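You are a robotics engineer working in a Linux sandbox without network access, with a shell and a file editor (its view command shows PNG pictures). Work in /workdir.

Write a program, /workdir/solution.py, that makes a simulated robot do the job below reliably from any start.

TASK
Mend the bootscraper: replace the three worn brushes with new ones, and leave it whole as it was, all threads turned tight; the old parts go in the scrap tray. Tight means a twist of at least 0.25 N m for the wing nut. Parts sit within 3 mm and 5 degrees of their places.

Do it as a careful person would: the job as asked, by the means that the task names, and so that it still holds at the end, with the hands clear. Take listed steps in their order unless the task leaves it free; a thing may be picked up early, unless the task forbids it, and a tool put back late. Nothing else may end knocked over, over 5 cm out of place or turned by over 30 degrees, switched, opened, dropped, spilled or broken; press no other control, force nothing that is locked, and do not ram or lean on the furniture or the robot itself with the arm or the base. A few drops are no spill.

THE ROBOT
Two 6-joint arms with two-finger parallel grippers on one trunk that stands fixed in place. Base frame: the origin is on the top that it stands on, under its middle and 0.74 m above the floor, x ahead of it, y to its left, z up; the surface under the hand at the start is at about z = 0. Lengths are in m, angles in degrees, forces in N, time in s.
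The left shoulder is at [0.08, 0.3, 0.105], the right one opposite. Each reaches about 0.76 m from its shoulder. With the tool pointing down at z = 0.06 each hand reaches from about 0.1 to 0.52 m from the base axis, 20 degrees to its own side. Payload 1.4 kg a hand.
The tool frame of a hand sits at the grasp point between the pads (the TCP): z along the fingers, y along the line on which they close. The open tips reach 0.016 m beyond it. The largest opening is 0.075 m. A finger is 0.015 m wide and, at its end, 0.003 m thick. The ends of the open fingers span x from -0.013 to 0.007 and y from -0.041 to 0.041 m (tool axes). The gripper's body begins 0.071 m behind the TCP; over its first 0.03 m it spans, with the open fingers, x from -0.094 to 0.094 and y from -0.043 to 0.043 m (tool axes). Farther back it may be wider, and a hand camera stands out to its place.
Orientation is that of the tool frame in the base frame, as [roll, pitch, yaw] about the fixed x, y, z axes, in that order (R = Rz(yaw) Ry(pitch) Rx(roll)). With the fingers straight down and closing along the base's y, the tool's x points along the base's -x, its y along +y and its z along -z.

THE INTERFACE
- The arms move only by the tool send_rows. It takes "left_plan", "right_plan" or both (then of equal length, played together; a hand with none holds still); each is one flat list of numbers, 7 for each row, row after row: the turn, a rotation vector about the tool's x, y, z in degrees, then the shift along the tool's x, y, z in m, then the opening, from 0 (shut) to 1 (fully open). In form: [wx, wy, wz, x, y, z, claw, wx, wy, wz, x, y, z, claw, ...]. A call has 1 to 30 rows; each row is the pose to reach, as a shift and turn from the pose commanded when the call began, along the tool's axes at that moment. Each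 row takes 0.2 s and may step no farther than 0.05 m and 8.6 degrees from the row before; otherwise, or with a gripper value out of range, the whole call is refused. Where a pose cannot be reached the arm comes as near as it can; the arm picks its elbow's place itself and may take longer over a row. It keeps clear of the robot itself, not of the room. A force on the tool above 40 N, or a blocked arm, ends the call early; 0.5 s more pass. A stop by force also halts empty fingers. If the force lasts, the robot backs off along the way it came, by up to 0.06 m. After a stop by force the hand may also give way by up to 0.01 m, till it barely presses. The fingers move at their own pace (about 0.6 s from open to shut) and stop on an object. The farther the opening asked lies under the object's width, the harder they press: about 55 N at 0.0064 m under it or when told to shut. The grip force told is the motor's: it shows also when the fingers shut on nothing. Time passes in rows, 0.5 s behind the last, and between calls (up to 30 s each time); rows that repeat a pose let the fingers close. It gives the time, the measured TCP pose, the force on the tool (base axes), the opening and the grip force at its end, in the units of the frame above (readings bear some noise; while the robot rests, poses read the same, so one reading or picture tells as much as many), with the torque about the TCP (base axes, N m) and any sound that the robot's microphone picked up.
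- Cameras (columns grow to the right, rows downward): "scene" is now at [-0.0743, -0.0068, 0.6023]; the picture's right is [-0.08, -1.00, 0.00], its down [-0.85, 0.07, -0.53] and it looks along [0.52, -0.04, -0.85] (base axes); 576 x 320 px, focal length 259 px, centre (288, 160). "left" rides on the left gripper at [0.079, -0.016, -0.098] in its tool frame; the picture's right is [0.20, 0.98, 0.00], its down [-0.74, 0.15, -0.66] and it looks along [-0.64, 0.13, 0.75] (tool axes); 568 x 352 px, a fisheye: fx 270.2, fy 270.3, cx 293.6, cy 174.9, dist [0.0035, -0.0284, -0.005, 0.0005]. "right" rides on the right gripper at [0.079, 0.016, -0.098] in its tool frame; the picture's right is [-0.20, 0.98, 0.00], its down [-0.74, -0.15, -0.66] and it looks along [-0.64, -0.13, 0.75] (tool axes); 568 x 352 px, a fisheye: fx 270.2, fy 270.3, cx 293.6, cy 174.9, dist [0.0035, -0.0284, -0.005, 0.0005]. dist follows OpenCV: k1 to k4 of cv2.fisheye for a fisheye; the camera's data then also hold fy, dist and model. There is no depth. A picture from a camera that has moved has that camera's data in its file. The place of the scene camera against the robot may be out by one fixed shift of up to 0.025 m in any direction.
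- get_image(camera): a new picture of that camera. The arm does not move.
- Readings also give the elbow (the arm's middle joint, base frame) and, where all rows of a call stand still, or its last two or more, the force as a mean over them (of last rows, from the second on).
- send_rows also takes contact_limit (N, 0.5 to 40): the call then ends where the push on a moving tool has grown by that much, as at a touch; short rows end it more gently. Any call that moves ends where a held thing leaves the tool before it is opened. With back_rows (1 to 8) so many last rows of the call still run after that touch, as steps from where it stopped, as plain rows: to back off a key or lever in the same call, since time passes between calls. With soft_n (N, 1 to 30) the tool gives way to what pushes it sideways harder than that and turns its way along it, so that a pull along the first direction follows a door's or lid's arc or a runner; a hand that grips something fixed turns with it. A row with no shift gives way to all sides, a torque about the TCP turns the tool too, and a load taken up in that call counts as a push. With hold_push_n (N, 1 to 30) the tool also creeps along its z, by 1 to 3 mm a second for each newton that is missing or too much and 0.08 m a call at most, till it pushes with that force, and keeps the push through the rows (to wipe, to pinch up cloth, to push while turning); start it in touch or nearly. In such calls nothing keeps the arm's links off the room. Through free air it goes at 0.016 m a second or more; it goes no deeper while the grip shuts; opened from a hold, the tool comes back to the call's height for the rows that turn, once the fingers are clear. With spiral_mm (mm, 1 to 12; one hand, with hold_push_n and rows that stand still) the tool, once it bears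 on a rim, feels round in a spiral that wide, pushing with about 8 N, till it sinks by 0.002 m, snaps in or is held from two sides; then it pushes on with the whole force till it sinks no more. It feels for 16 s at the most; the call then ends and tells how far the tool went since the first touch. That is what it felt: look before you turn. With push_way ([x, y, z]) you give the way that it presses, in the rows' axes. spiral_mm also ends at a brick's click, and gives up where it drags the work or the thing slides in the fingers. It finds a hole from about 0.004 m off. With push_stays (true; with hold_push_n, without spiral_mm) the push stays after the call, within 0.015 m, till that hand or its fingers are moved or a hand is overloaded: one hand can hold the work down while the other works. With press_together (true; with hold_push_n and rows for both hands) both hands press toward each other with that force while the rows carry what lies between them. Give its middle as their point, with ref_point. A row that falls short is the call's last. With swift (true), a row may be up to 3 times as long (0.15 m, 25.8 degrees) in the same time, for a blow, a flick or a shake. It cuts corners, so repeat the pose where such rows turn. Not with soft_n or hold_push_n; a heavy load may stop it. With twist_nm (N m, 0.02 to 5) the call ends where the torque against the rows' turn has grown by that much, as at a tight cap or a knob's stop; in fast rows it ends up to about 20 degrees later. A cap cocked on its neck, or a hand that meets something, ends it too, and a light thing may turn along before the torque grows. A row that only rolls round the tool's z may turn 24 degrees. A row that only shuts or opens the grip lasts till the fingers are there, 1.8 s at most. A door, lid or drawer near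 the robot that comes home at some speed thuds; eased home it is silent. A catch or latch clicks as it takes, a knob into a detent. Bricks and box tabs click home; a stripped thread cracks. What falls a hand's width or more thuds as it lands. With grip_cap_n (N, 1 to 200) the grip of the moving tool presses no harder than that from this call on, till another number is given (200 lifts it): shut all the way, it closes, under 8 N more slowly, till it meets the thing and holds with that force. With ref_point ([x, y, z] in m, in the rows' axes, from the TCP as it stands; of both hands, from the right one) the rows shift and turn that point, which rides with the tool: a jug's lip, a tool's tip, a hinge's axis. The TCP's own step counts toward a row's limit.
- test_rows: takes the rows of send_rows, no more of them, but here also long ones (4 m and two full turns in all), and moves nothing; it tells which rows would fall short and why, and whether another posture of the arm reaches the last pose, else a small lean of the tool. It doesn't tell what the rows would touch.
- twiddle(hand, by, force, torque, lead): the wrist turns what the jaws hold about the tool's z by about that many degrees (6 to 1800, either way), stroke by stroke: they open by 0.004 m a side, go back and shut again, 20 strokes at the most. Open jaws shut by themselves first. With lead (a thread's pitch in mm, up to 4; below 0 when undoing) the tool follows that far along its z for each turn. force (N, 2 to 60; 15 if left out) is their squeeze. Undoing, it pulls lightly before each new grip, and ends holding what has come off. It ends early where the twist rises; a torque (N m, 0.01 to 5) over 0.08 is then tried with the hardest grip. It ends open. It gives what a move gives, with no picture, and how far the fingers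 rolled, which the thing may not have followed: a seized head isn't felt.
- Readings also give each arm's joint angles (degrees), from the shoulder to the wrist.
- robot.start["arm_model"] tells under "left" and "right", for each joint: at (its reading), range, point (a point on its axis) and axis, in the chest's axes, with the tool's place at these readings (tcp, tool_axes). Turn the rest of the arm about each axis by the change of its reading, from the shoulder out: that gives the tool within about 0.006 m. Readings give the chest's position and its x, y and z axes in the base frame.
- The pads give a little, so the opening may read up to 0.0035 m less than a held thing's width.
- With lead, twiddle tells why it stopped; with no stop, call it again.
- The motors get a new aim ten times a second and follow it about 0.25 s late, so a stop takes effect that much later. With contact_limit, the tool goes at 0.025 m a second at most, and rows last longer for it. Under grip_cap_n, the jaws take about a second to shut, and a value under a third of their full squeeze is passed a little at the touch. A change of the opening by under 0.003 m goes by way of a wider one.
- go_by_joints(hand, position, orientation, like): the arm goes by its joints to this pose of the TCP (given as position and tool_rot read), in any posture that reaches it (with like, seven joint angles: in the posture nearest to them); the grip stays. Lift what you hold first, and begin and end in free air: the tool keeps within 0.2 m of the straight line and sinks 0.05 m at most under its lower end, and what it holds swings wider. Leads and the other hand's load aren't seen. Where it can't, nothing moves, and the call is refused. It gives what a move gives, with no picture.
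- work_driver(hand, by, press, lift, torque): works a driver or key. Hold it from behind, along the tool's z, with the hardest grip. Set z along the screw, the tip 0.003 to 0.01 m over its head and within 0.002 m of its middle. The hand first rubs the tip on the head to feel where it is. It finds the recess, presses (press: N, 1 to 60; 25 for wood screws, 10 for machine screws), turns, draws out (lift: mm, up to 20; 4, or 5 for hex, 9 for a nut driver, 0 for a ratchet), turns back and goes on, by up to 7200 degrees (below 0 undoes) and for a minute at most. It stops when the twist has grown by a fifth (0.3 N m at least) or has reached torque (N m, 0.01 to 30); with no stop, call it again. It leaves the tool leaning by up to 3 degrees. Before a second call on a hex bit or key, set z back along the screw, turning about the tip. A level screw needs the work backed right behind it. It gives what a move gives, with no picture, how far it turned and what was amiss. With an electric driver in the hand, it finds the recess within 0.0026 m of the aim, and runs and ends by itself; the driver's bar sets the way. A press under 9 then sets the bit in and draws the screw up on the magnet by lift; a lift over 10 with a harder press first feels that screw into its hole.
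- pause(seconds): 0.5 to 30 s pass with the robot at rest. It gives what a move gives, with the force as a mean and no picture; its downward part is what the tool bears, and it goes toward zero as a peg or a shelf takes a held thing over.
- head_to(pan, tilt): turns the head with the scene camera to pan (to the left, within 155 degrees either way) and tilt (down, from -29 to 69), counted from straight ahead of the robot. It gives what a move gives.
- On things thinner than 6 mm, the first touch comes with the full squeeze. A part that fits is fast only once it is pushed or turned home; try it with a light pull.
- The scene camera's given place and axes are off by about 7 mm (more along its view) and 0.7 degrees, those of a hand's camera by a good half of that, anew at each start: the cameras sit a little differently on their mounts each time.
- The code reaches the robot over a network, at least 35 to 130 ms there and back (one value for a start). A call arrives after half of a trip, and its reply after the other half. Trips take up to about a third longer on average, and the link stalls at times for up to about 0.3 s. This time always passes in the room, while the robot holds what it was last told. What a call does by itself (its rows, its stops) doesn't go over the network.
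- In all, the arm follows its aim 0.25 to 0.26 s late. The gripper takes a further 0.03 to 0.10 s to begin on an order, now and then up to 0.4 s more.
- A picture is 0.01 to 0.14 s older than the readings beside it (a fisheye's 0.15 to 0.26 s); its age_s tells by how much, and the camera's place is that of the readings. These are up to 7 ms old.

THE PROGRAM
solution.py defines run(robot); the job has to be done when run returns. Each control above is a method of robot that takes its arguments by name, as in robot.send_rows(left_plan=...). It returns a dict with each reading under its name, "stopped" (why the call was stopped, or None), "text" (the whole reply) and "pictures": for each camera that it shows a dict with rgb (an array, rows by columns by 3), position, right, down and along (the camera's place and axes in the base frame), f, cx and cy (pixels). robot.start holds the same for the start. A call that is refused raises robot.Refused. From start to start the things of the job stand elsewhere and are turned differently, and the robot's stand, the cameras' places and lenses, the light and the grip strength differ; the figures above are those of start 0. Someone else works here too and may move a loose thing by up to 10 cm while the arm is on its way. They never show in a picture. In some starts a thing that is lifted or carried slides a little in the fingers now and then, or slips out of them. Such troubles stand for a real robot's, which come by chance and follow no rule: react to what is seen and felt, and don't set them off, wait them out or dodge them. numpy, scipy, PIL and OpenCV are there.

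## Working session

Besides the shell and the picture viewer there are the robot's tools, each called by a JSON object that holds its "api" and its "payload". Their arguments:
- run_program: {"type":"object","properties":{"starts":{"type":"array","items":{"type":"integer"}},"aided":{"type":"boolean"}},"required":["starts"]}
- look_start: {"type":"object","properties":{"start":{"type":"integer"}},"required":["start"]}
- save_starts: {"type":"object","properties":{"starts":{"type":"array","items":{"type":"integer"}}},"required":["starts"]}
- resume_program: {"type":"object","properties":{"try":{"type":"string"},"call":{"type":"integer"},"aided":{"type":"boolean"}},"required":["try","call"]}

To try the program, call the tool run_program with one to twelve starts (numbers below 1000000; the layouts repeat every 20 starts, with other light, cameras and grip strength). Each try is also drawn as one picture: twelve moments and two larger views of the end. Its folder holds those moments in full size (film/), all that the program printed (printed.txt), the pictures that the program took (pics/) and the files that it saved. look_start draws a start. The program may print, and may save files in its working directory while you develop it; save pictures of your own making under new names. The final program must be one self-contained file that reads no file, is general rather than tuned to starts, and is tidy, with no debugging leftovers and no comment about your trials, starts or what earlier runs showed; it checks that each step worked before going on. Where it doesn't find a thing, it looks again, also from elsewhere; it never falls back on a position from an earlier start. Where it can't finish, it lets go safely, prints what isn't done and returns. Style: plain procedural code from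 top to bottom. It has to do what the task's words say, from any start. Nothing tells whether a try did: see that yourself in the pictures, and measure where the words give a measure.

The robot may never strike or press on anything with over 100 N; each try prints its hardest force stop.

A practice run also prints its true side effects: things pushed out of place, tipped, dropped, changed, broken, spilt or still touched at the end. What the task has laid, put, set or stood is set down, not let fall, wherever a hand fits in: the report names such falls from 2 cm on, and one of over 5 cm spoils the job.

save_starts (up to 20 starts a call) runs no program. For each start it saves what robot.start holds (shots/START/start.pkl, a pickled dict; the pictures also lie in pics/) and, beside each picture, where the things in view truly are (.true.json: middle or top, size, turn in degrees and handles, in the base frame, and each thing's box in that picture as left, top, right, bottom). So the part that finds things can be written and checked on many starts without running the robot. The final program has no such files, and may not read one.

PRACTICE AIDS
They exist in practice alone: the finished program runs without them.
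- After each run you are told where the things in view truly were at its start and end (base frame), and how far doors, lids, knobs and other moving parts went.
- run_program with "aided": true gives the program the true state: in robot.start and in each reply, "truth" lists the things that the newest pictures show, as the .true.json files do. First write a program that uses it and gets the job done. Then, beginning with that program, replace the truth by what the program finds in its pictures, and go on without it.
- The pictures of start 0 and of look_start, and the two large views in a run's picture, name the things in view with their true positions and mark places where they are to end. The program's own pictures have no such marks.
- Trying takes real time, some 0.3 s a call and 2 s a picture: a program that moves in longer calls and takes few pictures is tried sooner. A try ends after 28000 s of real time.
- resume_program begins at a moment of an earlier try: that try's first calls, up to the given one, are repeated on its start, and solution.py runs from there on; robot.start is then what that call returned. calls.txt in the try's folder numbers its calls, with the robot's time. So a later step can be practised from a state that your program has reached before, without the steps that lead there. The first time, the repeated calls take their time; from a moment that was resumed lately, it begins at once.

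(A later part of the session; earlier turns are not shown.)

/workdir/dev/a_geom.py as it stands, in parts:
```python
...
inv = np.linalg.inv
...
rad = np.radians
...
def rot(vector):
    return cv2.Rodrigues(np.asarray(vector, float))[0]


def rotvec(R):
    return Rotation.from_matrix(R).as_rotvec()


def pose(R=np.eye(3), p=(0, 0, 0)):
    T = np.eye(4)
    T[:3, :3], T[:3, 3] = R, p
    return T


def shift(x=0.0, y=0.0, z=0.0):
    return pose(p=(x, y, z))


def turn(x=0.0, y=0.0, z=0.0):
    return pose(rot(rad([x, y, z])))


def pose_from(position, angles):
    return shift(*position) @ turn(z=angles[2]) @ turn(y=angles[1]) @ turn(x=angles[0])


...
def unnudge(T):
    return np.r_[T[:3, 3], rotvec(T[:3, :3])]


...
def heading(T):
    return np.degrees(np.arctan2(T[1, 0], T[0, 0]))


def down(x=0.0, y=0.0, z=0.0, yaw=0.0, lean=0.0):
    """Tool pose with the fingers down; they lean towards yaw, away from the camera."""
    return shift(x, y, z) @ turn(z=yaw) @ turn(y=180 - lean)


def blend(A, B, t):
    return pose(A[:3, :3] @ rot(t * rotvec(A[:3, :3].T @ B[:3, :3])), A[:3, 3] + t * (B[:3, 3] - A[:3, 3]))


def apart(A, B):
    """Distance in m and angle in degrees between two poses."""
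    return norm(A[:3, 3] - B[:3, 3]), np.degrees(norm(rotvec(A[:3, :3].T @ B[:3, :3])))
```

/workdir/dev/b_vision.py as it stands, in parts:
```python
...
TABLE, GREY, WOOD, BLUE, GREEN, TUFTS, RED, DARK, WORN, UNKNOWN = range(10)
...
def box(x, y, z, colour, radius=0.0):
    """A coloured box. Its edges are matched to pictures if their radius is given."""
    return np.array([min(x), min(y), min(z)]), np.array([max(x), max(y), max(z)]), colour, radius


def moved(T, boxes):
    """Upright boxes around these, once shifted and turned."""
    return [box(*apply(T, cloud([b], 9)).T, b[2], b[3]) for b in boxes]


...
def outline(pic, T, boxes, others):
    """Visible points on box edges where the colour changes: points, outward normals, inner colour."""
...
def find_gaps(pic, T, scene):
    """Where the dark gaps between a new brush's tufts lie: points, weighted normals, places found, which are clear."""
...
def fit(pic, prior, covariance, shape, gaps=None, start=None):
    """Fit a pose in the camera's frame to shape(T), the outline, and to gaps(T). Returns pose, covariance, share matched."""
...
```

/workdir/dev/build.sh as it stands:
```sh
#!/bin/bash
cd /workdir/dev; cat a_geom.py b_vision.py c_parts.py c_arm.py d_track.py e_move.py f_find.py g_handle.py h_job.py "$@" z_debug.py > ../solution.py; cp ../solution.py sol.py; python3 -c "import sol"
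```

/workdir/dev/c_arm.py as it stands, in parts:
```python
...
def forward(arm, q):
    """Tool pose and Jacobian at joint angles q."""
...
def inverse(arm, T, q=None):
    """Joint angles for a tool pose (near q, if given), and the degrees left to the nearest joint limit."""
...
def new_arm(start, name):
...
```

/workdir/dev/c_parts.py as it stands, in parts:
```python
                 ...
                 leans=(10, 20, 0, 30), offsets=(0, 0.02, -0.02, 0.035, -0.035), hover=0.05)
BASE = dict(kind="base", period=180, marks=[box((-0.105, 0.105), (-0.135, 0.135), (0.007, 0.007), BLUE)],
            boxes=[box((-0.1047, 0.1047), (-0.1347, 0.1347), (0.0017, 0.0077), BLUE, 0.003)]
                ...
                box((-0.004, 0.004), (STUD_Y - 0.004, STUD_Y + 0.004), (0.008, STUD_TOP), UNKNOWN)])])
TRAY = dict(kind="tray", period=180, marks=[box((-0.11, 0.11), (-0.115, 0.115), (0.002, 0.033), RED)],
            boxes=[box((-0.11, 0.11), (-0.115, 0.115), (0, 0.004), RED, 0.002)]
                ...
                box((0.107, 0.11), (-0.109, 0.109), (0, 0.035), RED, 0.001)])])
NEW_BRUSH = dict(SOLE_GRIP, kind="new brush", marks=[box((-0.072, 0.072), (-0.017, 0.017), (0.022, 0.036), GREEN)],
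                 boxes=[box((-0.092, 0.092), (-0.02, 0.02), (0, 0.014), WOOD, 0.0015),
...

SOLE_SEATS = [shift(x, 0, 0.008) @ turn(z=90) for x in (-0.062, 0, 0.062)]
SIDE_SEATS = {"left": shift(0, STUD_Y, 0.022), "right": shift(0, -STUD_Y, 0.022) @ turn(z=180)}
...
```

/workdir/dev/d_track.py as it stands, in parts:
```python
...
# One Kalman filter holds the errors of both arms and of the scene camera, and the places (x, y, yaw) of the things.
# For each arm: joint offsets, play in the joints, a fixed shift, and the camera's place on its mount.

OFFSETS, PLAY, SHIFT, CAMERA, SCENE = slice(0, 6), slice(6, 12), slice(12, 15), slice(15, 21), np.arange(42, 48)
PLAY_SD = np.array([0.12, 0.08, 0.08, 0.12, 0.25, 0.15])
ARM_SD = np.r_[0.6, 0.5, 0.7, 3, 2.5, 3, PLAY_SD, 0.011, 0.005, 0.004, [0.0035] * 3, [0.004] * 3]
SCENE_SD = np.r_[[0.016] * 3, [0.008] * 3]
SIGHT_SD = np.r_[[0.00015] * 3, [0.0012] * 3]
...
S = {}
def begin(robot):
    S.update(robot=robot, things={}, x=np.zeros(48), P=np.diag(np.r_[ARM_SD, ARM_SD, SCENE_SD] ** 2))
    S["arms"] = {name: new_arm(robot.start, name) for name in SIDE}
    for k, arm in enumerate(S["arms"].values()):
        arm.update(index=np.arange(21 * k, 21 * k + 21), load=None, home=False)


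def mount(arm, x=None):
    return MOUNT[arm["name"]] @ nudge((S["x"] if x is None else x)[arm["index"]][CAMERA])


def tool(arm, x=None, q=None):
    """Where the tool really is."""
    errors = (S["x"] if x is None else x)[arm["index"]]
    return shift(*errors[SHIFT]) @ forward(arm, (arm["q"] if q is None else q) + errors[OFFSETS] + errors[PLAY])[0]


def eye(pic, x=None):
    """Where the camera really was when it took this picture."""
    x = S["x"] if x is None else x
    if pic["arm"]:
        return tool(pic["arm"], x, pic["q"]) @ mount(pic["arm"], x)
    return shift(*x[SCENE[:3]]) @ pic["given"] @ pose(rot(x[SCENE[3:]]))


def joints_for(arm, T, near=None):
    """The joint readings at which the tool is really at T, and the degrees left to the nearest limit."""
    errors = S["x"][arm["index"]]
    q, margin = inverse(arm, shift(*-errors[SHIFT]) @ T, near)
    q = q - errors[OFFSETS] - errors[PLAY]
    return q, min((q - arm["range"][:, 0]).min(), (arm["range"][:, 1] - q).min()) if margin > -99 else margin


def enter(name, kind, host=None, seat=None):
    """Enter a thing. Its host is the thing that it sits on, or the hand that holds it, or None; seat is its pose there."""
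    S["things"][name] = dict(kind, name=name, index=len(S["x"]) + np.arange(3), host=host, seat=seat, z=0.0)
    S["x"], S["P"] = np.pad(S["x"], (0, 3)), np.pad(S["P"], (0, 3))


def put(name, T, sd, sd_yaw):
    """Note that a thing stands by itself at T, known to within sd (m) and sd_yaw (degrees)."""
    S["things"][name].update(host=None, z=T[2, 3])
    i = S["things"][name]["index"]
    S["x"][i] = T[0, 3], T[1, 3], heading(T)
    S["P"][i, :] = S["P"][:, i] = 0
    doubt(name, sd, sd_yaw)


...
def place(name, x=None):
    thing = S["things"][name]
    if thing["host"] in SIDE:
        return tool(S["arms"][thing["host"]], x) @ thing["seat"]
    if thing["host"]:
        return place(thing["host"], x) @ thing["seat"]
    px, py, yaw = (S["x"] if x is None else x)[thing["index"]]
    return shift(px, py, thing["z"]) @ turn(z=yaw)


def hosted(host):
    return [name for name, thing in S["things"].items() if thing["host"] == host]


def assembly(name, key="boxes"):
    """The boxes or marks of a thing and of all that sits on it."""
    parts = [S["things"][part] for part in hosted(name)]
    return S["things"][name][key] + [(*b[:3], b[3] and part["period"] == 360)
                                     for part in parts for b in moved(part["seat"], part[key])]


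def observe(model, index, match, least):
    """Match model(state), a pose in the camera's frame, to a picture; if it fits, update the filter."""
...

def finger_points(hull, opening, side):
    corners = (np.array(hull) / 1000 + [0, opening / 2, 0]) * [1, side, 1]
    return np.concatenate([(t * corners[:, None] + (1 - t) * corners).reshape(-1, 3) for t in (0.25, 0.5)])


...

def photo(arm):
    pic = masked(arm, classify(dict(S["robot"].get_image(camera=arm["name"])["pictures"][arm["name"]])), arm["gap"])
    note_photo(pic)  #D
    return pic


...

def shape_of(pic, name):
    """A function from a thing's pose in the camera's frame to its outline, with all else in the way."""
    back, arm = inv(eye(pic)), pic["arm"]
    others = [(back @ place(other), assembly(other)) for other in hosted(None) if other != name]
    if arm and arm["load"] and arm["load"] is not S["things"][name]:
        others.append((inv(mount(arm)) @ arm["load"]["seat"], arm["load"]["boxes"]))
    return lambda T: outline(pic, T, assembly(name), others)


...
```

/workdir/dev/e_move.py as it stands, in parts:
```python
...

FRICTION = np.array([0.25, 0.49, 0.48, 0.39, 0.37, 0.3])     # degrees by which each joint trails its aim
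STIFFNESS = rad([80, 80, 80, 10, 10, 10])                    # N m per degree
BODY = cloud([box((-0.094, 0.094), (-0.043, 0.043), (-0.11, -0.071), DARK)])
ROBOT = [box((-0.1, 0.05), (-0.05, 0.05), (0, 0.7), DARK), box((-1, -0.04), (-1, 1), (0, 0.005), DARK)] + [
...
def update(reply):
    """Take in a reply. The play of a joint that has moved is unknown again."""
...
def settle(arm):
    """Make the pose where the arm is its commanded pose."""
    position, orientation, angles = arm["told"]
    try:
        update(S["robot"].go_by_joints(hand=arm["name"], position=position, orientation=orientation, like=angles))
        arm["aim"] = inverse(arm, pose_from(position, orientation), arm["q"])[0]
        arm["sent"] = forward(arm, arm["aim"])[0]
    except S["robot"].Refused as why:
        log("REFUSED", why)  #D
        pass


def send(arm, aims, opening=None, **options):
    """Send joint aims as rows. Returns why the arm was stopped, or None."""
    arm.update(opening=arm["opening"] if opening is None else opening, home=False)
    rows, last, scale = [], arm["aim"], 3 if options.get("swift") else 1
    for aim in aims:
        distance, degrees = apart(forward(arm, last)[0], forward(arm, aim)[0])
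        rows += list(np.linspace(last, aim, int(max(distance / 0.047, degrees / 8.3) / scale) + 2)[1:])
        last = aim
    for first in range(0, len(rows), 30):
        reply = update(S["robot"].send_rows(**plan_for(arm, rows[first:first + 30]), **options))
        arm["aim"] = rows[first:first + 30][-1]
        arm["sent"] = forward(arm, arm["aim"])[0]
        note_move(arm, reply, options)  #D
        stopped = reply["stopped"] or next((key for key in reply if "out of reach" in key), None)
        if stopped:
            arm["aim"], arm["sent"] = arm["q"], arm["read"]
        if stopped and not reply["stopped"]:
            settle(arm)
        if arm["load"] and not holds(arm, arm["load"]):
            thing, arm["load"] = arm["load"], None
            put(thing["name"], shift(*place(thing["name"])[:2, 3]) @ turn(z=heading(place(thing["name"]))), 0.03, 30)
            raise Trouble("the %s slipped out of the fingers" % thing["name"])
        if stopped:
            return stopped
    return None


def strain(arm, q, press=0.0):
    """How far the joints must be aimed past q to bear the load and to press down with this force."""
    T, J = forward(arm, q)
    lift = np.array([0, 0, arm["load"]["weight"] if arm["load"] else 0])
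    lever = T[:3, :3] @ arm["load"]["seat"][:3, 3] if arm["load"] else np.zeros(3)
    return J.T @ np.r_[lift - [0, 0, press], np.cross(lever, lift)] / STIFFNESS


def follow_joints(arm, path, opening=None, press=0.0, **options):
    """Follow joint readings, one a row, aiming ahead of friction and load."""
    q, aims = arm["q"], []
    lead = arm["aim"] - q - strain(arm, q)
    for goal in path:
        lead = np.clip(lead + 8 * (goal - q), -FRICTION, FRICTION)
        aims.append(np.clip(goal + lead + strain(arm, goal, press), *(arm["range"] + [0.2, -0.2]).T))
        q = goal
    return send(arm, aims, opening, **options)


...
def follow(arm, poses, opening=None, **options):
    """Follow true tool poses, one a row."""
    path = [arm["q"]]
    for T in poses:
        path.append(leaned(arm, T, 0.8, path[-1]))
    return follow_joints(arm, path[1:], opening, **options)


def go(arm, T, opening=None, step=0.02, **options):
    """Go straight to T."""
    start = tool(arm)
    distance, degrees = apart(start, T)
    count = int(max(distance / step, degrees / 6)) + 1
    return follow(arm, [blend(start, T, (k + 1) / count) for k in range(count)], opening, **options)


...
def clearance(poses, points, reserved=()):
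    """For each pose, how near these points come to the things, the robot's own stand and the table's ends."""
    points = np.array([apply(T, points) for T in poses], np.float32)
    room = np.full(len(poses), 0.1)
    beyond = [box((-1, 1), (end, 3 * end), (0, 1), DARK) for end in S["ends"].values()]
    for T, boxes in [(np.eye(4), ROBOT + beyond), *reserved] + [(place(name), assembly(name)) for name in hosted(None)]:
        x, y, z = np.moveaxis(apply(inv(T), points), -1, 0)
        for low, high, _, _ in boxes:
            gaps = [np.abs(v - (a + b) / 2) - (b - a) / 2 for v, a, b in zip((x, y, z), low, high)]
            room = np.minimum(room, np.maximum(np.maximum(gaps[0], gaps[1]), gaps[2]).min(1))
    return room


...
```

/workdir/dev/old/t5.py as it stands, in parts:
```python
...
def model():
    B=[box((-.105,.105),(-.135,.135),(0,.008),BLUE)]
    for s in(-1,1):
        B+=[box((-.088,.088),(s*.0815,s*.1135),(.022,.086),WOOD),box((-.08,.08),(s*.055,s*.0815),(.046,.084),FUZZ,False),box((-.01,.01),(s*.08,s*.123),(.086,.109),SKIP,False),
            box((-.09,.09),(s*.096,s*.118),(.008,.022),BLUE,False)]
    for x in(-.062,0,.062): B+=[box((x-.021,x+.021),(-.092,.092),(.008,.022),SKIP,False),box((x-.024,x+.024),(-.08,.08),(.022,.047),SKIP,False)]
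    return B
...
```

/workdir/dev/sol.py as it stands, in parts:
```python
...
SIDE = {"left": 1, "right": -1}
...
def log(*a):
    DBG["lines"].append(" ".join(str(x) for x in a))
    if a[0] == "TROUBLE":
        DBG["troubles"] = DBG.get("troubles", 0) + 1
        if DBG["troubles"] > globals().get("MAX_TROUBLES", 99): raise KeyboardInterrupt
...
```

View /workdir/start0/pics/000_scene.png

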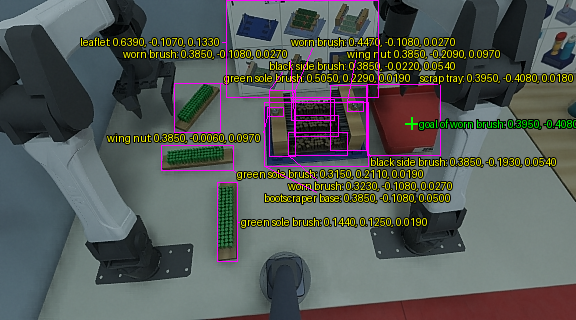

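```bash
cd /workdir/dev && cat t_ba.py t_ba_collect.py x7.py; ls -la /tmp/*.pkl 2>/dev/null
```

```text
from t_cal import *
def solve(run,extra,verbose=1):
    m,cam,x,B,g=pickle.load(open('/tmp/ba_%s.pkl'%run,'rb'))
    for o in g: o['t']=torque_parts(m,o['q'])@[1.2,1,.5,.8,0]
    sd=np.r_[1,1,1,3,3,3,.012,.012,.005,[.004]*3,[.006]*3]; sl={}
    ex={'flex':np.array([2.,2]),'play':np.full(6,.3),'lens':np.array([.02,3,3,.02]),'plate':np.full(4,.002),'side':np.full(5,.002),'bias':np.full(2,1.),'scale':np.full(6,.03),'sign':np.full(2,.3),'round':np.full(2,.003),'tilt':np.full(2,.01),'len':np.full(2,.004),'size':np.full(1,.02),'z':np.full(2,.002)}
    for k in extra: sl[k]=slice(len(sd),len(sd)+len(ex[k])); sd=np.r_[sd,ex[k]]
    def one(p,o,dq=0):
        q=o['q']+p[:6]+dq; c=cam; P=o['points'].copy(); blue=o['colours']==BLUE
        if 'flex' in sl: q[3:5]+=p[sl['flex']]*o['t'][3:5]
        if 'sign' in sl: q[3:5]+=p[sl['sign']]*np.tanh(o['t'][3:5]/.05)
        if 'play' in sl: q=q+p[sl['play']]*o['dir']
        if 'scale' in sl: q=q+p[sl['scale']]*(o['q']-[0,20,80,75,90,0])
        if 'lens' in sl: l=p[sl['lens']]; c=dict(f=cam['f']*(1+l[0]),fy=cam['fy']*(1+l[0]),cx=cam['cx']+l[1],cy=cam['cy']+l[2],dist=cam['dist']+[l[3],0,0,0])
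        if 'plate' in sl: l=p[sl['plate']]; P[blue]+=np.c_[l[0]*P[blue,0]/.105,l[1]*P[blue,1]/.135,np.where(P[blue,2]<.0045,l[2],l[3])]
        if 'side' in sl: l=p[sl['side']]; Q=P[~blue]; P[~blue]+=np.c_[l[0]*Q[:,0]/.088,np.sign(Q[:,1])*np.where(np.abs(Q[:,1])>.095,l[1],l[2]),np.where(Q[:,2]>.05,l[3],l[4])]
        mm=m
        if 'len' in sl:
            Q=m['points'].copy(); d1=(Q[2]-Q[1])/norm(Q[2]-Q[1])*p[sl['len']][0]; d2=(Q[3]-Q[2])/norm(Q[3]-Q[2])*p[sl['len']][1]
            Q[2:]+=d1; Q[3:]+=d2; mm=dict(m,points=Q,tool=shift(*d1+d2)@m['tool'])
        A=shift(*p[6:9])
        if 'tilt' in sl: A=A@shift(*m['points'][0])@pose(rot([*p[sl['tilt']],0]))@shift(*-m['points'][0])
        T=inv(A@forward(mm,q)[0]@MOUNT[m['name']]@nudge(p[9:15]))@B
        if 'round' in sl:
            if 'sg' not in o:
                a=np.abs(P); sg=np.zeros_like(P)
                sg[:,0]=np.sign(P[:,0])*(np.abs(a[:,0]-np.where(blue,.105,.088))<1e-5)
                sg[:,1]=np.sign(P[:,1])*np.where(blue,np.abs(a[:,1]-.135)<1e-5,1.*(np.abs(a[:,1]-.1135)<1e-5)-(np.abs(a[:,1]-.0775)<1e-5))
                sg[:,2]=1.*(np.abs(P[:,2]-np.where(blue,.007,.086))<1e-5)-(np.abs(P[:,2]-np.where(blue,.002,.022))<1e-5)
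                e=1.-np.abs(sg); n=np.cross(e,P-inv(T)[:3,3]); n/=norm(n,axis=1)[:,None]+1e-12; n*=np.sign((n*sg).sum(1))[:,None]; o['sg']=sg; o['n']=n
            P[blue,2]+=np.where(o['sg'][blue,2]>0,.001,0)+np.where(o['sg'][blue,2]<0,-.002,0)
            if 'z' in sl: P[blue,2]+=np.where(o['sg'][blue,2]>0,p[sl['z']][1],0)+np.where(o['sg'][blue,2]<0,p[sl['z']][0],0)
            P+=np.where(blue,*p[sl['round']])[:,None]*(o['n']-o['sg'])
        if 'size' in sl: P=P*(1+p[sl['size']])
        r=((o['found']-pixels(c,apply(T,P)))*o['normals']).sum(1)
        if 'bias' in sl: r=r-np.where(blue,*p[sl['bias']])
        return r
    p=0*sd; p[:15]=x[[0,1,2,3,4,5,12,13,14,15,16,17,18,19,20]]; psd=np.array([.12,.08,.08,.12,.25,.15]); dq=[np.zeros(6) for o in g]
    for it in range(5):
        A=np.diag(sd**-2.); b=-p/sd**2; keep=[]; tot=[]
        for o,d in zip(g,dq):
            r=one(p,o,d); w=1/(1+(r/(3 if it<2 else .7))**2)/1.0
            J=np.stack([(one(p+1e-3*sd*e,o,d)-r)/(1e-3*sd@e) for e in np.eye(len(p))],1); K=J[:,:6]
            Q=inv(K.T@(K*w[:,None])+np.diag(psd**-2)); C=J.T@(K*w[:,None]); u=-K.T@(w*r)-d/psd**2
            A+=J.T@(J*w[:,None])-C@Q@C.T; b+=-J.T@(w*r)-C@Q@u; keep.append((Q,C,u)); tot.append(r)
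        step=np.linalg.solve(A,b); p=p+step; dq=[d+Q@(u-C.T@step) for d,(Q,C,u) in zip(dq,keep)]
    print('  ',extra[2:],'px %.3f'%np.concatenate(tot).std(),'play',np.std(dq,0).round(2),p[:6].round(1),(1000*p[6:12]).round(1),{k:(p[v]*(1000 if k in('plate','side','round','len','tilt','size','z') else 1)).round(3 if k in('lens','scale') else 2) for k,v in sl.items() if k!='play'},flush=True)
if __name__=='__main__':
  for run in sys.argv[1:]:
    print(run)
    for extra in ['round'],['round','bias'],['round','bias','z'],['round','bias','size'],['round','bias','tilt'],['round','bias','len'],['round','bias','scale']: solve(run,['flex','play']+extra)
from t_cal import *
for run in sys.argv[1:]:
    D=load(run); out=[]; mv=[m for m in D['moves']][-40:]
    for k,i in enumerate(range(len(D['pics'])-40,len(D['pics']))):
        pic=restore(D,i); prior=inv(eye(pic))@place('base'); sh=shape_of(pic,'base')
        T,after,share=fit(pic,prior,np.diag(np.r_[.003,.003,.003,.01,.01,.015]**2)*(9 if k<2 else 1),sh)
        points,normals,colours=sh(T); uv=pixels(pic,apply(T,points)); found,ok=find_edges(pic,uv,normals,colours,4); ok&=np.abs(((found-uv)*normals).sum(1))<2.5
        out.append(dict(q=pic['q'],dir=np.sign(mv[k]['qs']-pic['q']),points=points[ok],normals=normals[ok],found=found[ok],colours=colours[ok],T=T,share=share,i=i))
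    S.update(pickle.loads(D['S'])); a=S['arms'][pic['arm']['name']]
    b=[t for t in D['truth'] if t['name'].startswith('boots')] or [t for e in D['pics'] for t in e['truth'] if t['name'].startswith('boots')]
    pickle.dump((a,{k:pic[k] for k in('f','fy','cx','cy','dist')},S['x'][a['index']],shift(*b[0]['centre'][:2]),out),open('/tmp/ba_%s.pkl'%run,'wb'))
STEPS=()
def run(robot):
    begin(robot); survey()
    arm=nearer_arm(place("base")); rng=np.random.default_rng(1)
    def wander(n,look):
        k=0
        while k<n:
            if look:
                B=place("base")[:2,3]; a=rng.uniform(0,360); d=rng.uniform(.05,.2); p=B+d*np.array([np.cos(rad(a)),np.sin(rad(a))])
                T=down(*p,rng.uniform(.08,.2),a+180+rng.uniform(-30,30),rng.uniform(-20,25))@turn(x=rng.uniform(-15,15))
            else:
                out=rng.uniform(-85,30); T=shift(.06,.3)@turn(z=out)@down(rng.uniform(.17,.47),0,rng.uniform(.07,.2),rng.uniform(-90,90),rng.uniform(-20,30))@turn(x=rng.uniform(-15,15))
            q,m=joints_for(arm,T); pts=bulk(arm,arm["gap"])
            if m<3 or clearance([T],pts)[0]<.03 or apply(T,pts)[:,2].min()<.025 or apply(T,pts)[:,0].max()>place("base")[0,3]+.11 or reach(arm,T)<.16: continue
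            if apart(T,tool(arm))[0]>.16 or apart(T,tool(arm))[1]>70: continue
            if look and len(shape_of(dict(masked(arm,S["robot"].start["pictures"][arm["name"]],arm["gap"]),q=q),"base")(inv(T@mount(arm))@place("base"))[0])<170: continue
            if not allowed(arm,[T]): continue
            try: travel(arm,T)
            except Trouble as t: log("TROUBLE",t); settle(arm); continue
            q0=arm["q"]; update(S["robot"].pause(seconds=.5)); q1=arm["q"]; update(S["robot"].pause(seconds=.5)); log("CREEP",(q1-q0).round(2),(arm["q"]-q1).round(2))
            if look: see(photo(arm),"base",.75)
            k+=1
    grip(arm,OPEN); travel(arm,down(.24,.22*arm["side"],.14,-20*arm["side"]))
    wander(40,True)
-rw-r--r-- 1 agent agent 571318 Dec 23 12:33 /tmp/ba_010_start0.pkl
-rw-r--r-- 1 agent agent 569450 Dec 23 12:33 /tmp/ba_010_start12.pkl
-rw-r--r-- 1 agent agent 546910 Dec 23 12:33 /tmp/ba_010_start4.pkl
-rw-r--r-- 1 agent agent 608574 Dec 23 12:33 /tmp/ba_010_start5.pkl
-rw-r--r-- 1 agent agent 237725 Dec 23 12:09 /tmp/c1.pkl
-rw-r--r-- 1 agent agent 202049 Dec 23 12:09 /tmp/c2.pkl
```

```bash
cd /workdir/runs && ls 008_start0 008_start0/film; grep -E "STEP|GRIP|TROUBLE" 008_start0/log.txt | cut -c1-160 | head -50
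```

```text
008_start0:
calls.txt
film
film.png
log.pkl
log.txt
pics
printed.txt
solution.py

008_start0/film:
00_0s.png
01_27s.png
02_53s.png
03_89s.png
04_128s.png
05_162s.png
06_234s.png
07_291s.png
08_405s.png
09_530s.png
10_588s.png
11_665s.png
STEP 1 call 0 survey () cpu 1
STEP 2 call 13 unscrew ('right',) cpu 7
STEP 3 call 84 bring ('right wing nut',) cpu 12
STEP 4 call 91 bring ('right side brush',) cpu 13
GRIP right side brush right [ 0.004 -0.016  0.046] lean 15 0
STEP 5 call 107 unscrew ('left',) cpu 16
STEP 6 call 172 bring ('left wing nut',) cpu 22
STEP 7 call 179 bring ('left side brush',) cpu 23
GRIP left side brush right [-0.004 -0.016  0.046] lean 15 0
STEP 8 call 195 bring ('worn brush 1', 'tray') cpu 27
GRIP worn brush 1 right [-0.003  0.     0.02 ] lean 10 0
STEP 9 call 213 bring ('worn brush 2', 'tray') cpu 29
GRIP worn brush 2 right [0.017 0.    0.02 ] lean 10 0
STEP 10 call 232 bring ('worn brush 3', 'tray') cpu 32
GRIP worn brush 3 right [-0.003  0.     0.02 ] lean 10 0
TROUBLE the tray was not at its place
STEP 11 call 256 bring ('new brush 2', 'base') cpu 37
GRIP new brush 2 left [-0.003  0.     0.02 ] lean 10 0
GRIP new brush 2 right [ 0.003 -0.     0.02 ] lean 10 0
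STEP 12 call 295 bring ('new brush 3', 'base') cpu 43
GRIP new brush 3 left [-0.003  0.     0.02 ] lean 10 0
GRIP new brush 3 right [-0.017  0.     0.02 ] lean 10 0
TROUBLE the fingers did not get down beside the new brush 3
GRIP new brush 3 right [-0.017  0.     0.02 ] lean 10 0
TROUBLE the new brush 3 did not go down into its place
STEP 13 call 356 bring ('new brush 1', 'base') cpu 50
GRIP new brush 1 left [-0.003  0.     0.02 ] lean 10 0
TROUBLE the fingers did not get down beside the new brush 1
GRIP new brush 1 left [-0.003  0.     0.02 ] lean 10 0
STEP 14 call 391 bring ('left side brush', 'base') cpu 55
GRIP left side brush right [-0.004 -0.016  0.046] lean 15 0
TROUBLE the left side brush did not go down into its place
TROUBLE the left side brush did not go down into its place
TROUBLE the left side brush did not go down into its place
TROUBLE the left side brush did not go down into its place
TROUBLE the left side brush did not go down into its place
```

```bash
cd /workdir/runs && for r in 008_start2 008_start5 008_start13 007_start2 007_start5; do echo "== $r"; grep -nE -B5 -A1 "TROUBLE the .* slipped" $r/log.txt | cut -c1-230 | head -9; done
```

```text
== 008_start2
407-      TRUE worn brush 2 [346.  -6.  54.] -90.0 1 est-true [-4.1 -4.1  0.3] -0.5 base [0.385, -0.008] -90.0 est-true [-2.3 -1.7]
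408-  lookouts 3 [('1.8', array([-60.,   0.,  80.]), 0), ('2.4', array([ 0., 70., 80.]), 0)]
409-  TEST [ 400. -355.  106.] every row is in reach
410- travel height 0.16 room 6.5 rows 17
411-t371 c221 r [307.7 -84.6 155.7] yaw 90.1 z [1.3 7.5] lag [ 40.6  -1.7 -11.6   7.4 -15.6  40.1] F [-2.2 -0.1 -2.7] Mz 0.04 gap 0.0 35.3  stopped in row 9 (right hand): the held thing left the tool; the commanded pose is now the
412:TROUBLE the worn brush 2 slipped out of the fingers
413-t372 c222 r [307.9 -84.9 155.7] yaw 90.0 z [1.2 7.6] lag [-0.1  0.  -0.   0.  -0.1 -0. ] F [-0.8 -0.4  0.5] Mz 0.0 gap 51.5 0.1   
== 008_start5
177-   fit 0.88 surprise 4.2 [-0.4  2.5  1.5] [ 0.3 -0.1  0.2]
178-t161 c92 r [ 342.8 -139.1   68. ] yaw -0.4 z [15.   0.1] lag [-0.  -0.5 -0.3  0.1 -0.4  0.5] F [ 1.1 -1.   1.2] Mz 0.0 gap 75.0 0.0   
179-t163 c93 r [ 342.8 -139.4   67.7] yaw -0.2 z [15.  0.] lag [-0.  -0.4 -0.4  0.2 -0.4  0.3] F [-0.3  0.   2.7] Mz -0.04 gap 55.6 58.6   
180-      TRUE right side brush [ 335. -143.   54.] -90.0 1 est-true [11.4  3.6  0. ] 89.8 base [0.335, -0.058] -90.0 est-true [12.   2.5]
181-t165 c94 r [ 344.5 -139.6  147.1] yaw -0.3 z [15.5  0.3] lag [-0.2 -0.7  4.7 -4.2 -0.4  0.2] F [2.6 0.3 1.1] Mz 0.01 gap 0.0 28.9  stopped in row 8 (right hand): the held thing left the tool; the commanded pose is now the meas
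182:TROUBLE the right side brush slipped out of the fingers
183-t167 c95 r [ 344.6 -140.   147. ] yaw -0.3 z [15.5  0.2] lag [-0.   0.  -0.   0.   0.1 -0. ] F [-0.1  0.7  0.1] Mz -0.02 gap 52.2 0.2   
== 008_start13
191-t172 c100 r [ 388.1 -193.2  158.3] yaw -0.5 z [14.9 -0.2] lag [-0.2  0.1  1.4 -0.8 -0.3 -0.3] F [-3.  -0.1 -4.7] Mz 0.02 gap 55.4 58.1   
192-      TRUE right side brush [ 384. -193.  114.] -90.0 1 est-true [ 9.1 -0.3 29.9] 89.5 base [0.385, -0.108] -90.0 est-true [8.1 0.2]
193-  TEST [ 105. -556.   46.] every row is in reach
194- travel height 0.16 room 12.9 rows 30
195-t176 c102 r [ 370.  -338.7  172.6] yaw -54.7 z [12.5 -5.8] lag [ 68.9   4.3 -28.7   7.8 -11.5 -58.1] F [-1.8  0.4 -0.6] Mz -0.02 gap 0.0 44.4  stopped in row 11 (right hand): the held thing left the tool; the commanded pose is
196:TROUBLE the right side brush slipped out of the fingers
197-t177 c103 r [ 370.  -338.4  172.7] yaw -54.6 z [12.5 -5.8] lag [ 0.1 -0.  -0.   0.  -0.  -0. ] F [ 0.2 -1.2  0.4] Mz 0.0 gap 51.9 0.1   
== 007_start2
== 007_start5
```

```bash
cd /workdir/dev && python3 - <<'EOF'
import re
s=open('d_track.py').read()
s=s.replace('''# For each arm: joint offsets, play in the joints, a fixed shift, and the camera's place on its mount.

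OFFSETS, PLAY, SHIFT, CAMERA, SCENE = slice(0, 6), slice(6, 12), slice(12, 15), slice(15, 21), np.arange(42, 48)
PLAY_SD = np.array([0.12, 0.08, 0.08, 0.12, 0.25, 0.15])
ARM_SD = np.r_[0.6, 0.5, 0.7, 3, 2.5, 3, PLAY_SD, 0.011, 0.005, 0.004, [0.0035] * 3, [0.004] * 3]
''','''# For each arm: joint offsets, play in the joints, the shift and tilt of its stand, and the camera's place on its mount.

OFFSETS, PLAY, SHIFT, TILT, CAMERA = slice(0, 6), slice(6, 12), slice(12, 15), slice(15, 17), slice(17, 23)
SCENE = np.arange(46, 52)
PLAY_SD = np.array([0.07, 0.05, 0.05, 0.08, 0.12, 0.1])
ARM_SD = np.r_[0.8, 0.4, 0.4, 3, 2.5, 3.5, PLAY_SD, [0.03] * 3, [0.012] * 2, [0.0035] * 3, [0.004] * 3]
''')
s=s.replace('''    S.update(robot=robot, things={}, x=np.zeros(48), P=np.diag(np.r_[ARM_SD, ARM_SD, SCENE_SD] ** 2))
    S["arms"] = {name: new_arm(robot.start, name) for name in SIDE}
    for k, arm in enumerate(S["arms"].values()):
        arm.update(index=np.arange(21 * k, 21 * k + 21), load=None, home=False)
''','''    """Set up the filter. The arms' readings of the tool's position are right in their rest posture."""
    S.update(robot=robot, things={}, x=np.zeros(52), P=np.diag(np.r_[ARM_SD, ARM_SD, SCENE_SD] ** 2))
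    S["arms"] = {name: new_arm(robot.start, name) for name in SIDE}
    for k, arm in enumerate(S["arms"].values()):
        arm.update(index=23 * k + np.arange(23), load=None, home=False)
        confirm(lambda x: tool(arm, x), arm["index"], np.array([0.002, 0.002, 0.002, 1, 1, 1]))
''')
s=s.replace('''def tool(arm, x=None, q=None):
    """Where the tool really is."""
    errors = (S["x"] if x is None else x)[arm["index"]]
    return shift(*errors[SHIFT]) @ forward(arm, (arm["q"] if q is None else q) + errors[OFFSETS] + errors[PLAY])[0]
''','''def stand(arm, errors):
    R, shoulder = rot([*errors[TILT], 0]), arm["points"][0]
    return pose(R, errors[SHIFT] + shoulder - R @ shoulder)


def tool(arm, x=None, q=None):
    """Where the tool really is."""
    errors = (S["x"] if x is None else x)[arm["index"]]
    return stand(arm, errors) @ forward(arm, (arm["q"] if q is None else q) + errors[OFFSETS] + errors[PLAY])[0]
''')
s=s.replace("inverse(arm, shift(*-errors[SHIFT]) @ T, near)","inverse(arm, inv(stand(arm, errors)) @ T, near)")
s=s.replace('''index=len(S["x"]) + np.arange(3), host=host, seat=seat, z=0.0)''','''index=len(S["x"]) + np.arange(3), host=host, seat=seat, lost=False)''')
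s=s.replace('''    """Note that a thing stands by itself at T, known to within sd (m) and sd_yaw (degrees)."""
    S["things"][name].update(host=None, z=T[2, 3])
''','''    """Note that a thing lies by itself at T, known to within sd (m) and sd_yaw (degrees)."""
    S["things"][name].update(host=None, rest=inv(flat(T)) @ T)
''')
s=s.replace('''    return shift(px, py, thing["z"]) @ turn(z=yaw)''','''    return shift(px, py) @ turn(z=yaw) @ thing["rest"]''')
s=s.replace('''    return S["things"][name][key] + [(*b[:3], b[3] and part["period"] == 360)
''','''    return S["things"][name][key] + [(*b[:3], b[3] * (part["kind"] == "side brush"))
''')
s=s.replace('''def finger_points(''','''def confirm(model, index, sd):
    """Note that model(state), a pose, is right as it stands to within sd."""
    observe(model, index, lambda prior, covariance: (prior, inv(inv(covariance) + np.diag(sd ** -2.0)), 1.0), 1)


def finger_points(''')
i=s.index('def shape_of(')
s=s[:i]+'''def features(pic, name):
    """Functions from a thing's pose in the camera's frame to its outline and its tufts, with all else in the way."""
    back, arm, boxes = inv(eye(pic)), pic["arm"], assembly(name)
    others = [(back @ place(other), assembly(other)) for other in standing() if other != name]
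    if arm and arm["load"] and arm["load"] is not S["things"][name]:
        others.append((inv(mount(arm)) @ arm["load"]["seat"], arm["load"]["boxes"]))
    gaps = S["things"][name]["kind"] == "new brush" and (lambda T: find_gaps(pic, T, [(T, boxes), *others]))
    return lambda T: outline(pic, T, boxes, others), gaps


def sighting(pic, name):
    """A thing's pose in the camera's frame as a function of the state, and the states that it depends on."""
    return lambda x: inv(eye(pic, x)) @ place(name, x), np.r_[pic["index"], S["things"][name]["index"]]


def see(pic, name, least=0.6):
    """Find a standing thing in the picture by its outline, near where it is expected."""
    log("  see", name)  #D
    return observe(*sighting(pic, name), lambda *prior: fit(pic, *prior, *features(pic, name)), least)


def measure(pic, name, sd, drops=(0,)):
    """A part's pose by this picture alone, tried from these depths under its expected place, and the share matched."""
    prior = inv(eye(pic)) @ place(name)
    fits = [fit(pic, prior, np.diag(sd ** 2), *features(pic, name), prior @ shift(z=-drop) if drop else None)
            for drop in drops]
    T, after, share = max(fits, key=lambda result: result[2])
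    change = unnudge(inv(prior) @ T)  #D
    log("  measure", name, ["%.2f" % f[2] for f in fits], (1000 * change[:3]).round(1), np.degrees(change[3:]).round(1), "sd", (1000 * np.sqrt(np.diag(after))[:3]).round(1))  #D
    return eye(pic) @ T, share


def see_load(pic):
    """Measure where a held brush sits in the fingers, since it may have slid down in them."""
    arm, thing = pic["arm"], pic["arm"]["load"]
    if thing and thing["kind"] in SLIDES:
        T, share = measure(pic, thing["name"], np.r_[0.0015, 0.001, 0.005, 0.01, 0.04, 0.01], SLIDES[thing["kind"]])
        if share > 0.6:
            thing["seat"] = inv(tool(arm)) @ T
'''
s=s.replace('''def assembly(''','''def standing():
    return [name for name in hosted(None) if not S["things"][name]["lost"]]


def assembly(''')
s=s.replace('''def photo(arm):
    pic =''','''def photo(arm):
    """A picture from this hand's camera, once the arm is at rest."""
    update(S["robot"].pause(seconds=0.5))
    pic =''')
open('d_track.py','w').write(s)

s=open('a_geom.py').read()
s=s.replace('''def down(''','''def flat(T):
    """The upright pose on the table under T."""
    return shift(*T[:2, 3]) @ turn(z=heading(T))


def tilt_of(T):
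    return np.degrees(np.arccos(np.clip(T[2, 2], -1, 1)))


def down(''')
open('a_geom.py','w').write(s)

s=open('c_parts.py').read()
i=s.index('TRAY = dict'); j=s.index('NEW_BRUSH = ')
s=s[:i]+'''TRAY = dict(kind="tray", period=90, marks=[box((-0.112, 0.112), (-0.112, 0.112), (0.004, 0.03), RED)],
            boxes=[box((-0.112, 0.112), (-0.112, 0.112), (0, 0.004), RED)]
            + [part for yaw in (0, 90, 180, 270) for part in moved(turn(z=yaw), [
                box((-0.115, 0.115), (0.107, 0.115), (0, 0.035), RED)])])
'''+s[j:]
s=s.replace('''BASE = dict(kind="base", period=180, marks''','''BASE = dict(kind="base", period=180, least=0.2, marks''')
s=s.replace('''SOLE_SEATS = ''','''SLIDES = {"new brush": (0, 0.003, 0.006, 0.009), "side brush": (0, 0.006, 0.012, 0.018, 0.024, 0.03)}

SOLE_SEATS = ''')
open('c_parts.py','w').write(s)

s=open('e_move.py').read()
s=s.replace('''FRICTION = np.array([0.25, 0.49, 0.48, 0.39, 0.37, 0.3])     # degrees by which each joint trails its aim
STIFFNESS = rad([80, 80, 80, 10, 10, 10])                    # N m per degree
''','')
s=s.replace('''pose_from(position, orientation), arm["q"])[0]''','''pose_from(position, orientation), arm["motors"])[0]''')
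s=s.replace('''            arm["aim"], arm["sent"] = arm["q"], arm["read"]''','''            arm["aim"], arm["sent"] = arm["motors"], arm["read"]''')
s=s.replace('''            put(thing["name"], shift(*place(thing["name"])[:2, 3]) @ turn(z=heading(place(thing["name"]))), 0.03, 30)
''','''            put(thing["name"], flat(place(thing["name"])), 0.03, 30)
            thing["lost"] = True
''')
s=s.replace('''    """How far the joints must be aimed past q to bear the load and to press down with this force."""''','''    """How far the motors must be aimed past q to bear the hand and its load, and to press down with this force."""''')
s=s.replace('''np.cross(lever, lift)] / STIFFNESS''','''np.cross(lever, lift)] / STIFFNESS - sag(arm, q)''')
s=s.replace('''np.clip(lead + 8 * (goal - q), -FRICTION, FRICTION)''','''np.clip(lead + 8 * (goal - q), -FRICTION - BACKLASH, FRICTION + BACKLASH)''')
s=s.replace('''def go(arm, T, opening=None, step=0.02, **options):
    """Go straight to T."""
    start = tool(arm)
    distance, degrees = apart(start, T)
    count = int(max(distance / step, degrees / 6)) + 1
    return follow(arm, [blend(start, T, (k + 1) / count) for k in range(count)], opening, **options)
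''','''def go(arm, *goals, step=0.02, **options):
    """Go straight from pose to pose."""
    poses = [tool(arm)]
    for T in goals:
        distance, degrees = apart(poses[-1], T)
        poses += [blend(poses[-1], T, t) for t in np.linspace(0, 1, int(max(distance, degrees / 300) / step) + 2)[1:]]
    stopped = follow(arm, poses[1:], **options)
    log("    off", (1000 * (tool(arm) - goals[-1])[:3, 3]).round(1), np.degrees(rotvec(tool(arm)[:3, :3] @ goals[-1][:3, :3].T)).round(1))  #D
    return stopped
''')
s=s.replace("for name in hosted(None)]:","for name in standing()]:")
open('e_move.py','w').write(s)
EOF
grep -n "hosted(None)\|shape_of\|tie(\|\"z\"\]" *.py | grep -E "^[a-h]_"
```

```text
d_track.py:101:    return [name for name in hosted(None) if not S["things"][name]["lost"]]
f_find.py:32:    twins = [place(other) for other in hosted(None) if other != name and S["things"][other]["boxes"] is thing["boxes"]]
f_find.py:33:    for T in spots([pic], thing, was[:2, 3], radius, thing["z"], assembly(name, "marks")):
f_find.py:37:            tie(pic, name, 0.01 if thing["marks"] else 0.0005, 4)
f_find.py:47:    edges, normals, colours = shape_of(pic, name)(seen)
f_find.py:136:    for name in hosted(None):
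h_job.py:116:            loose = [name for name in hosted(None) if name.startswith("new brush")]
```

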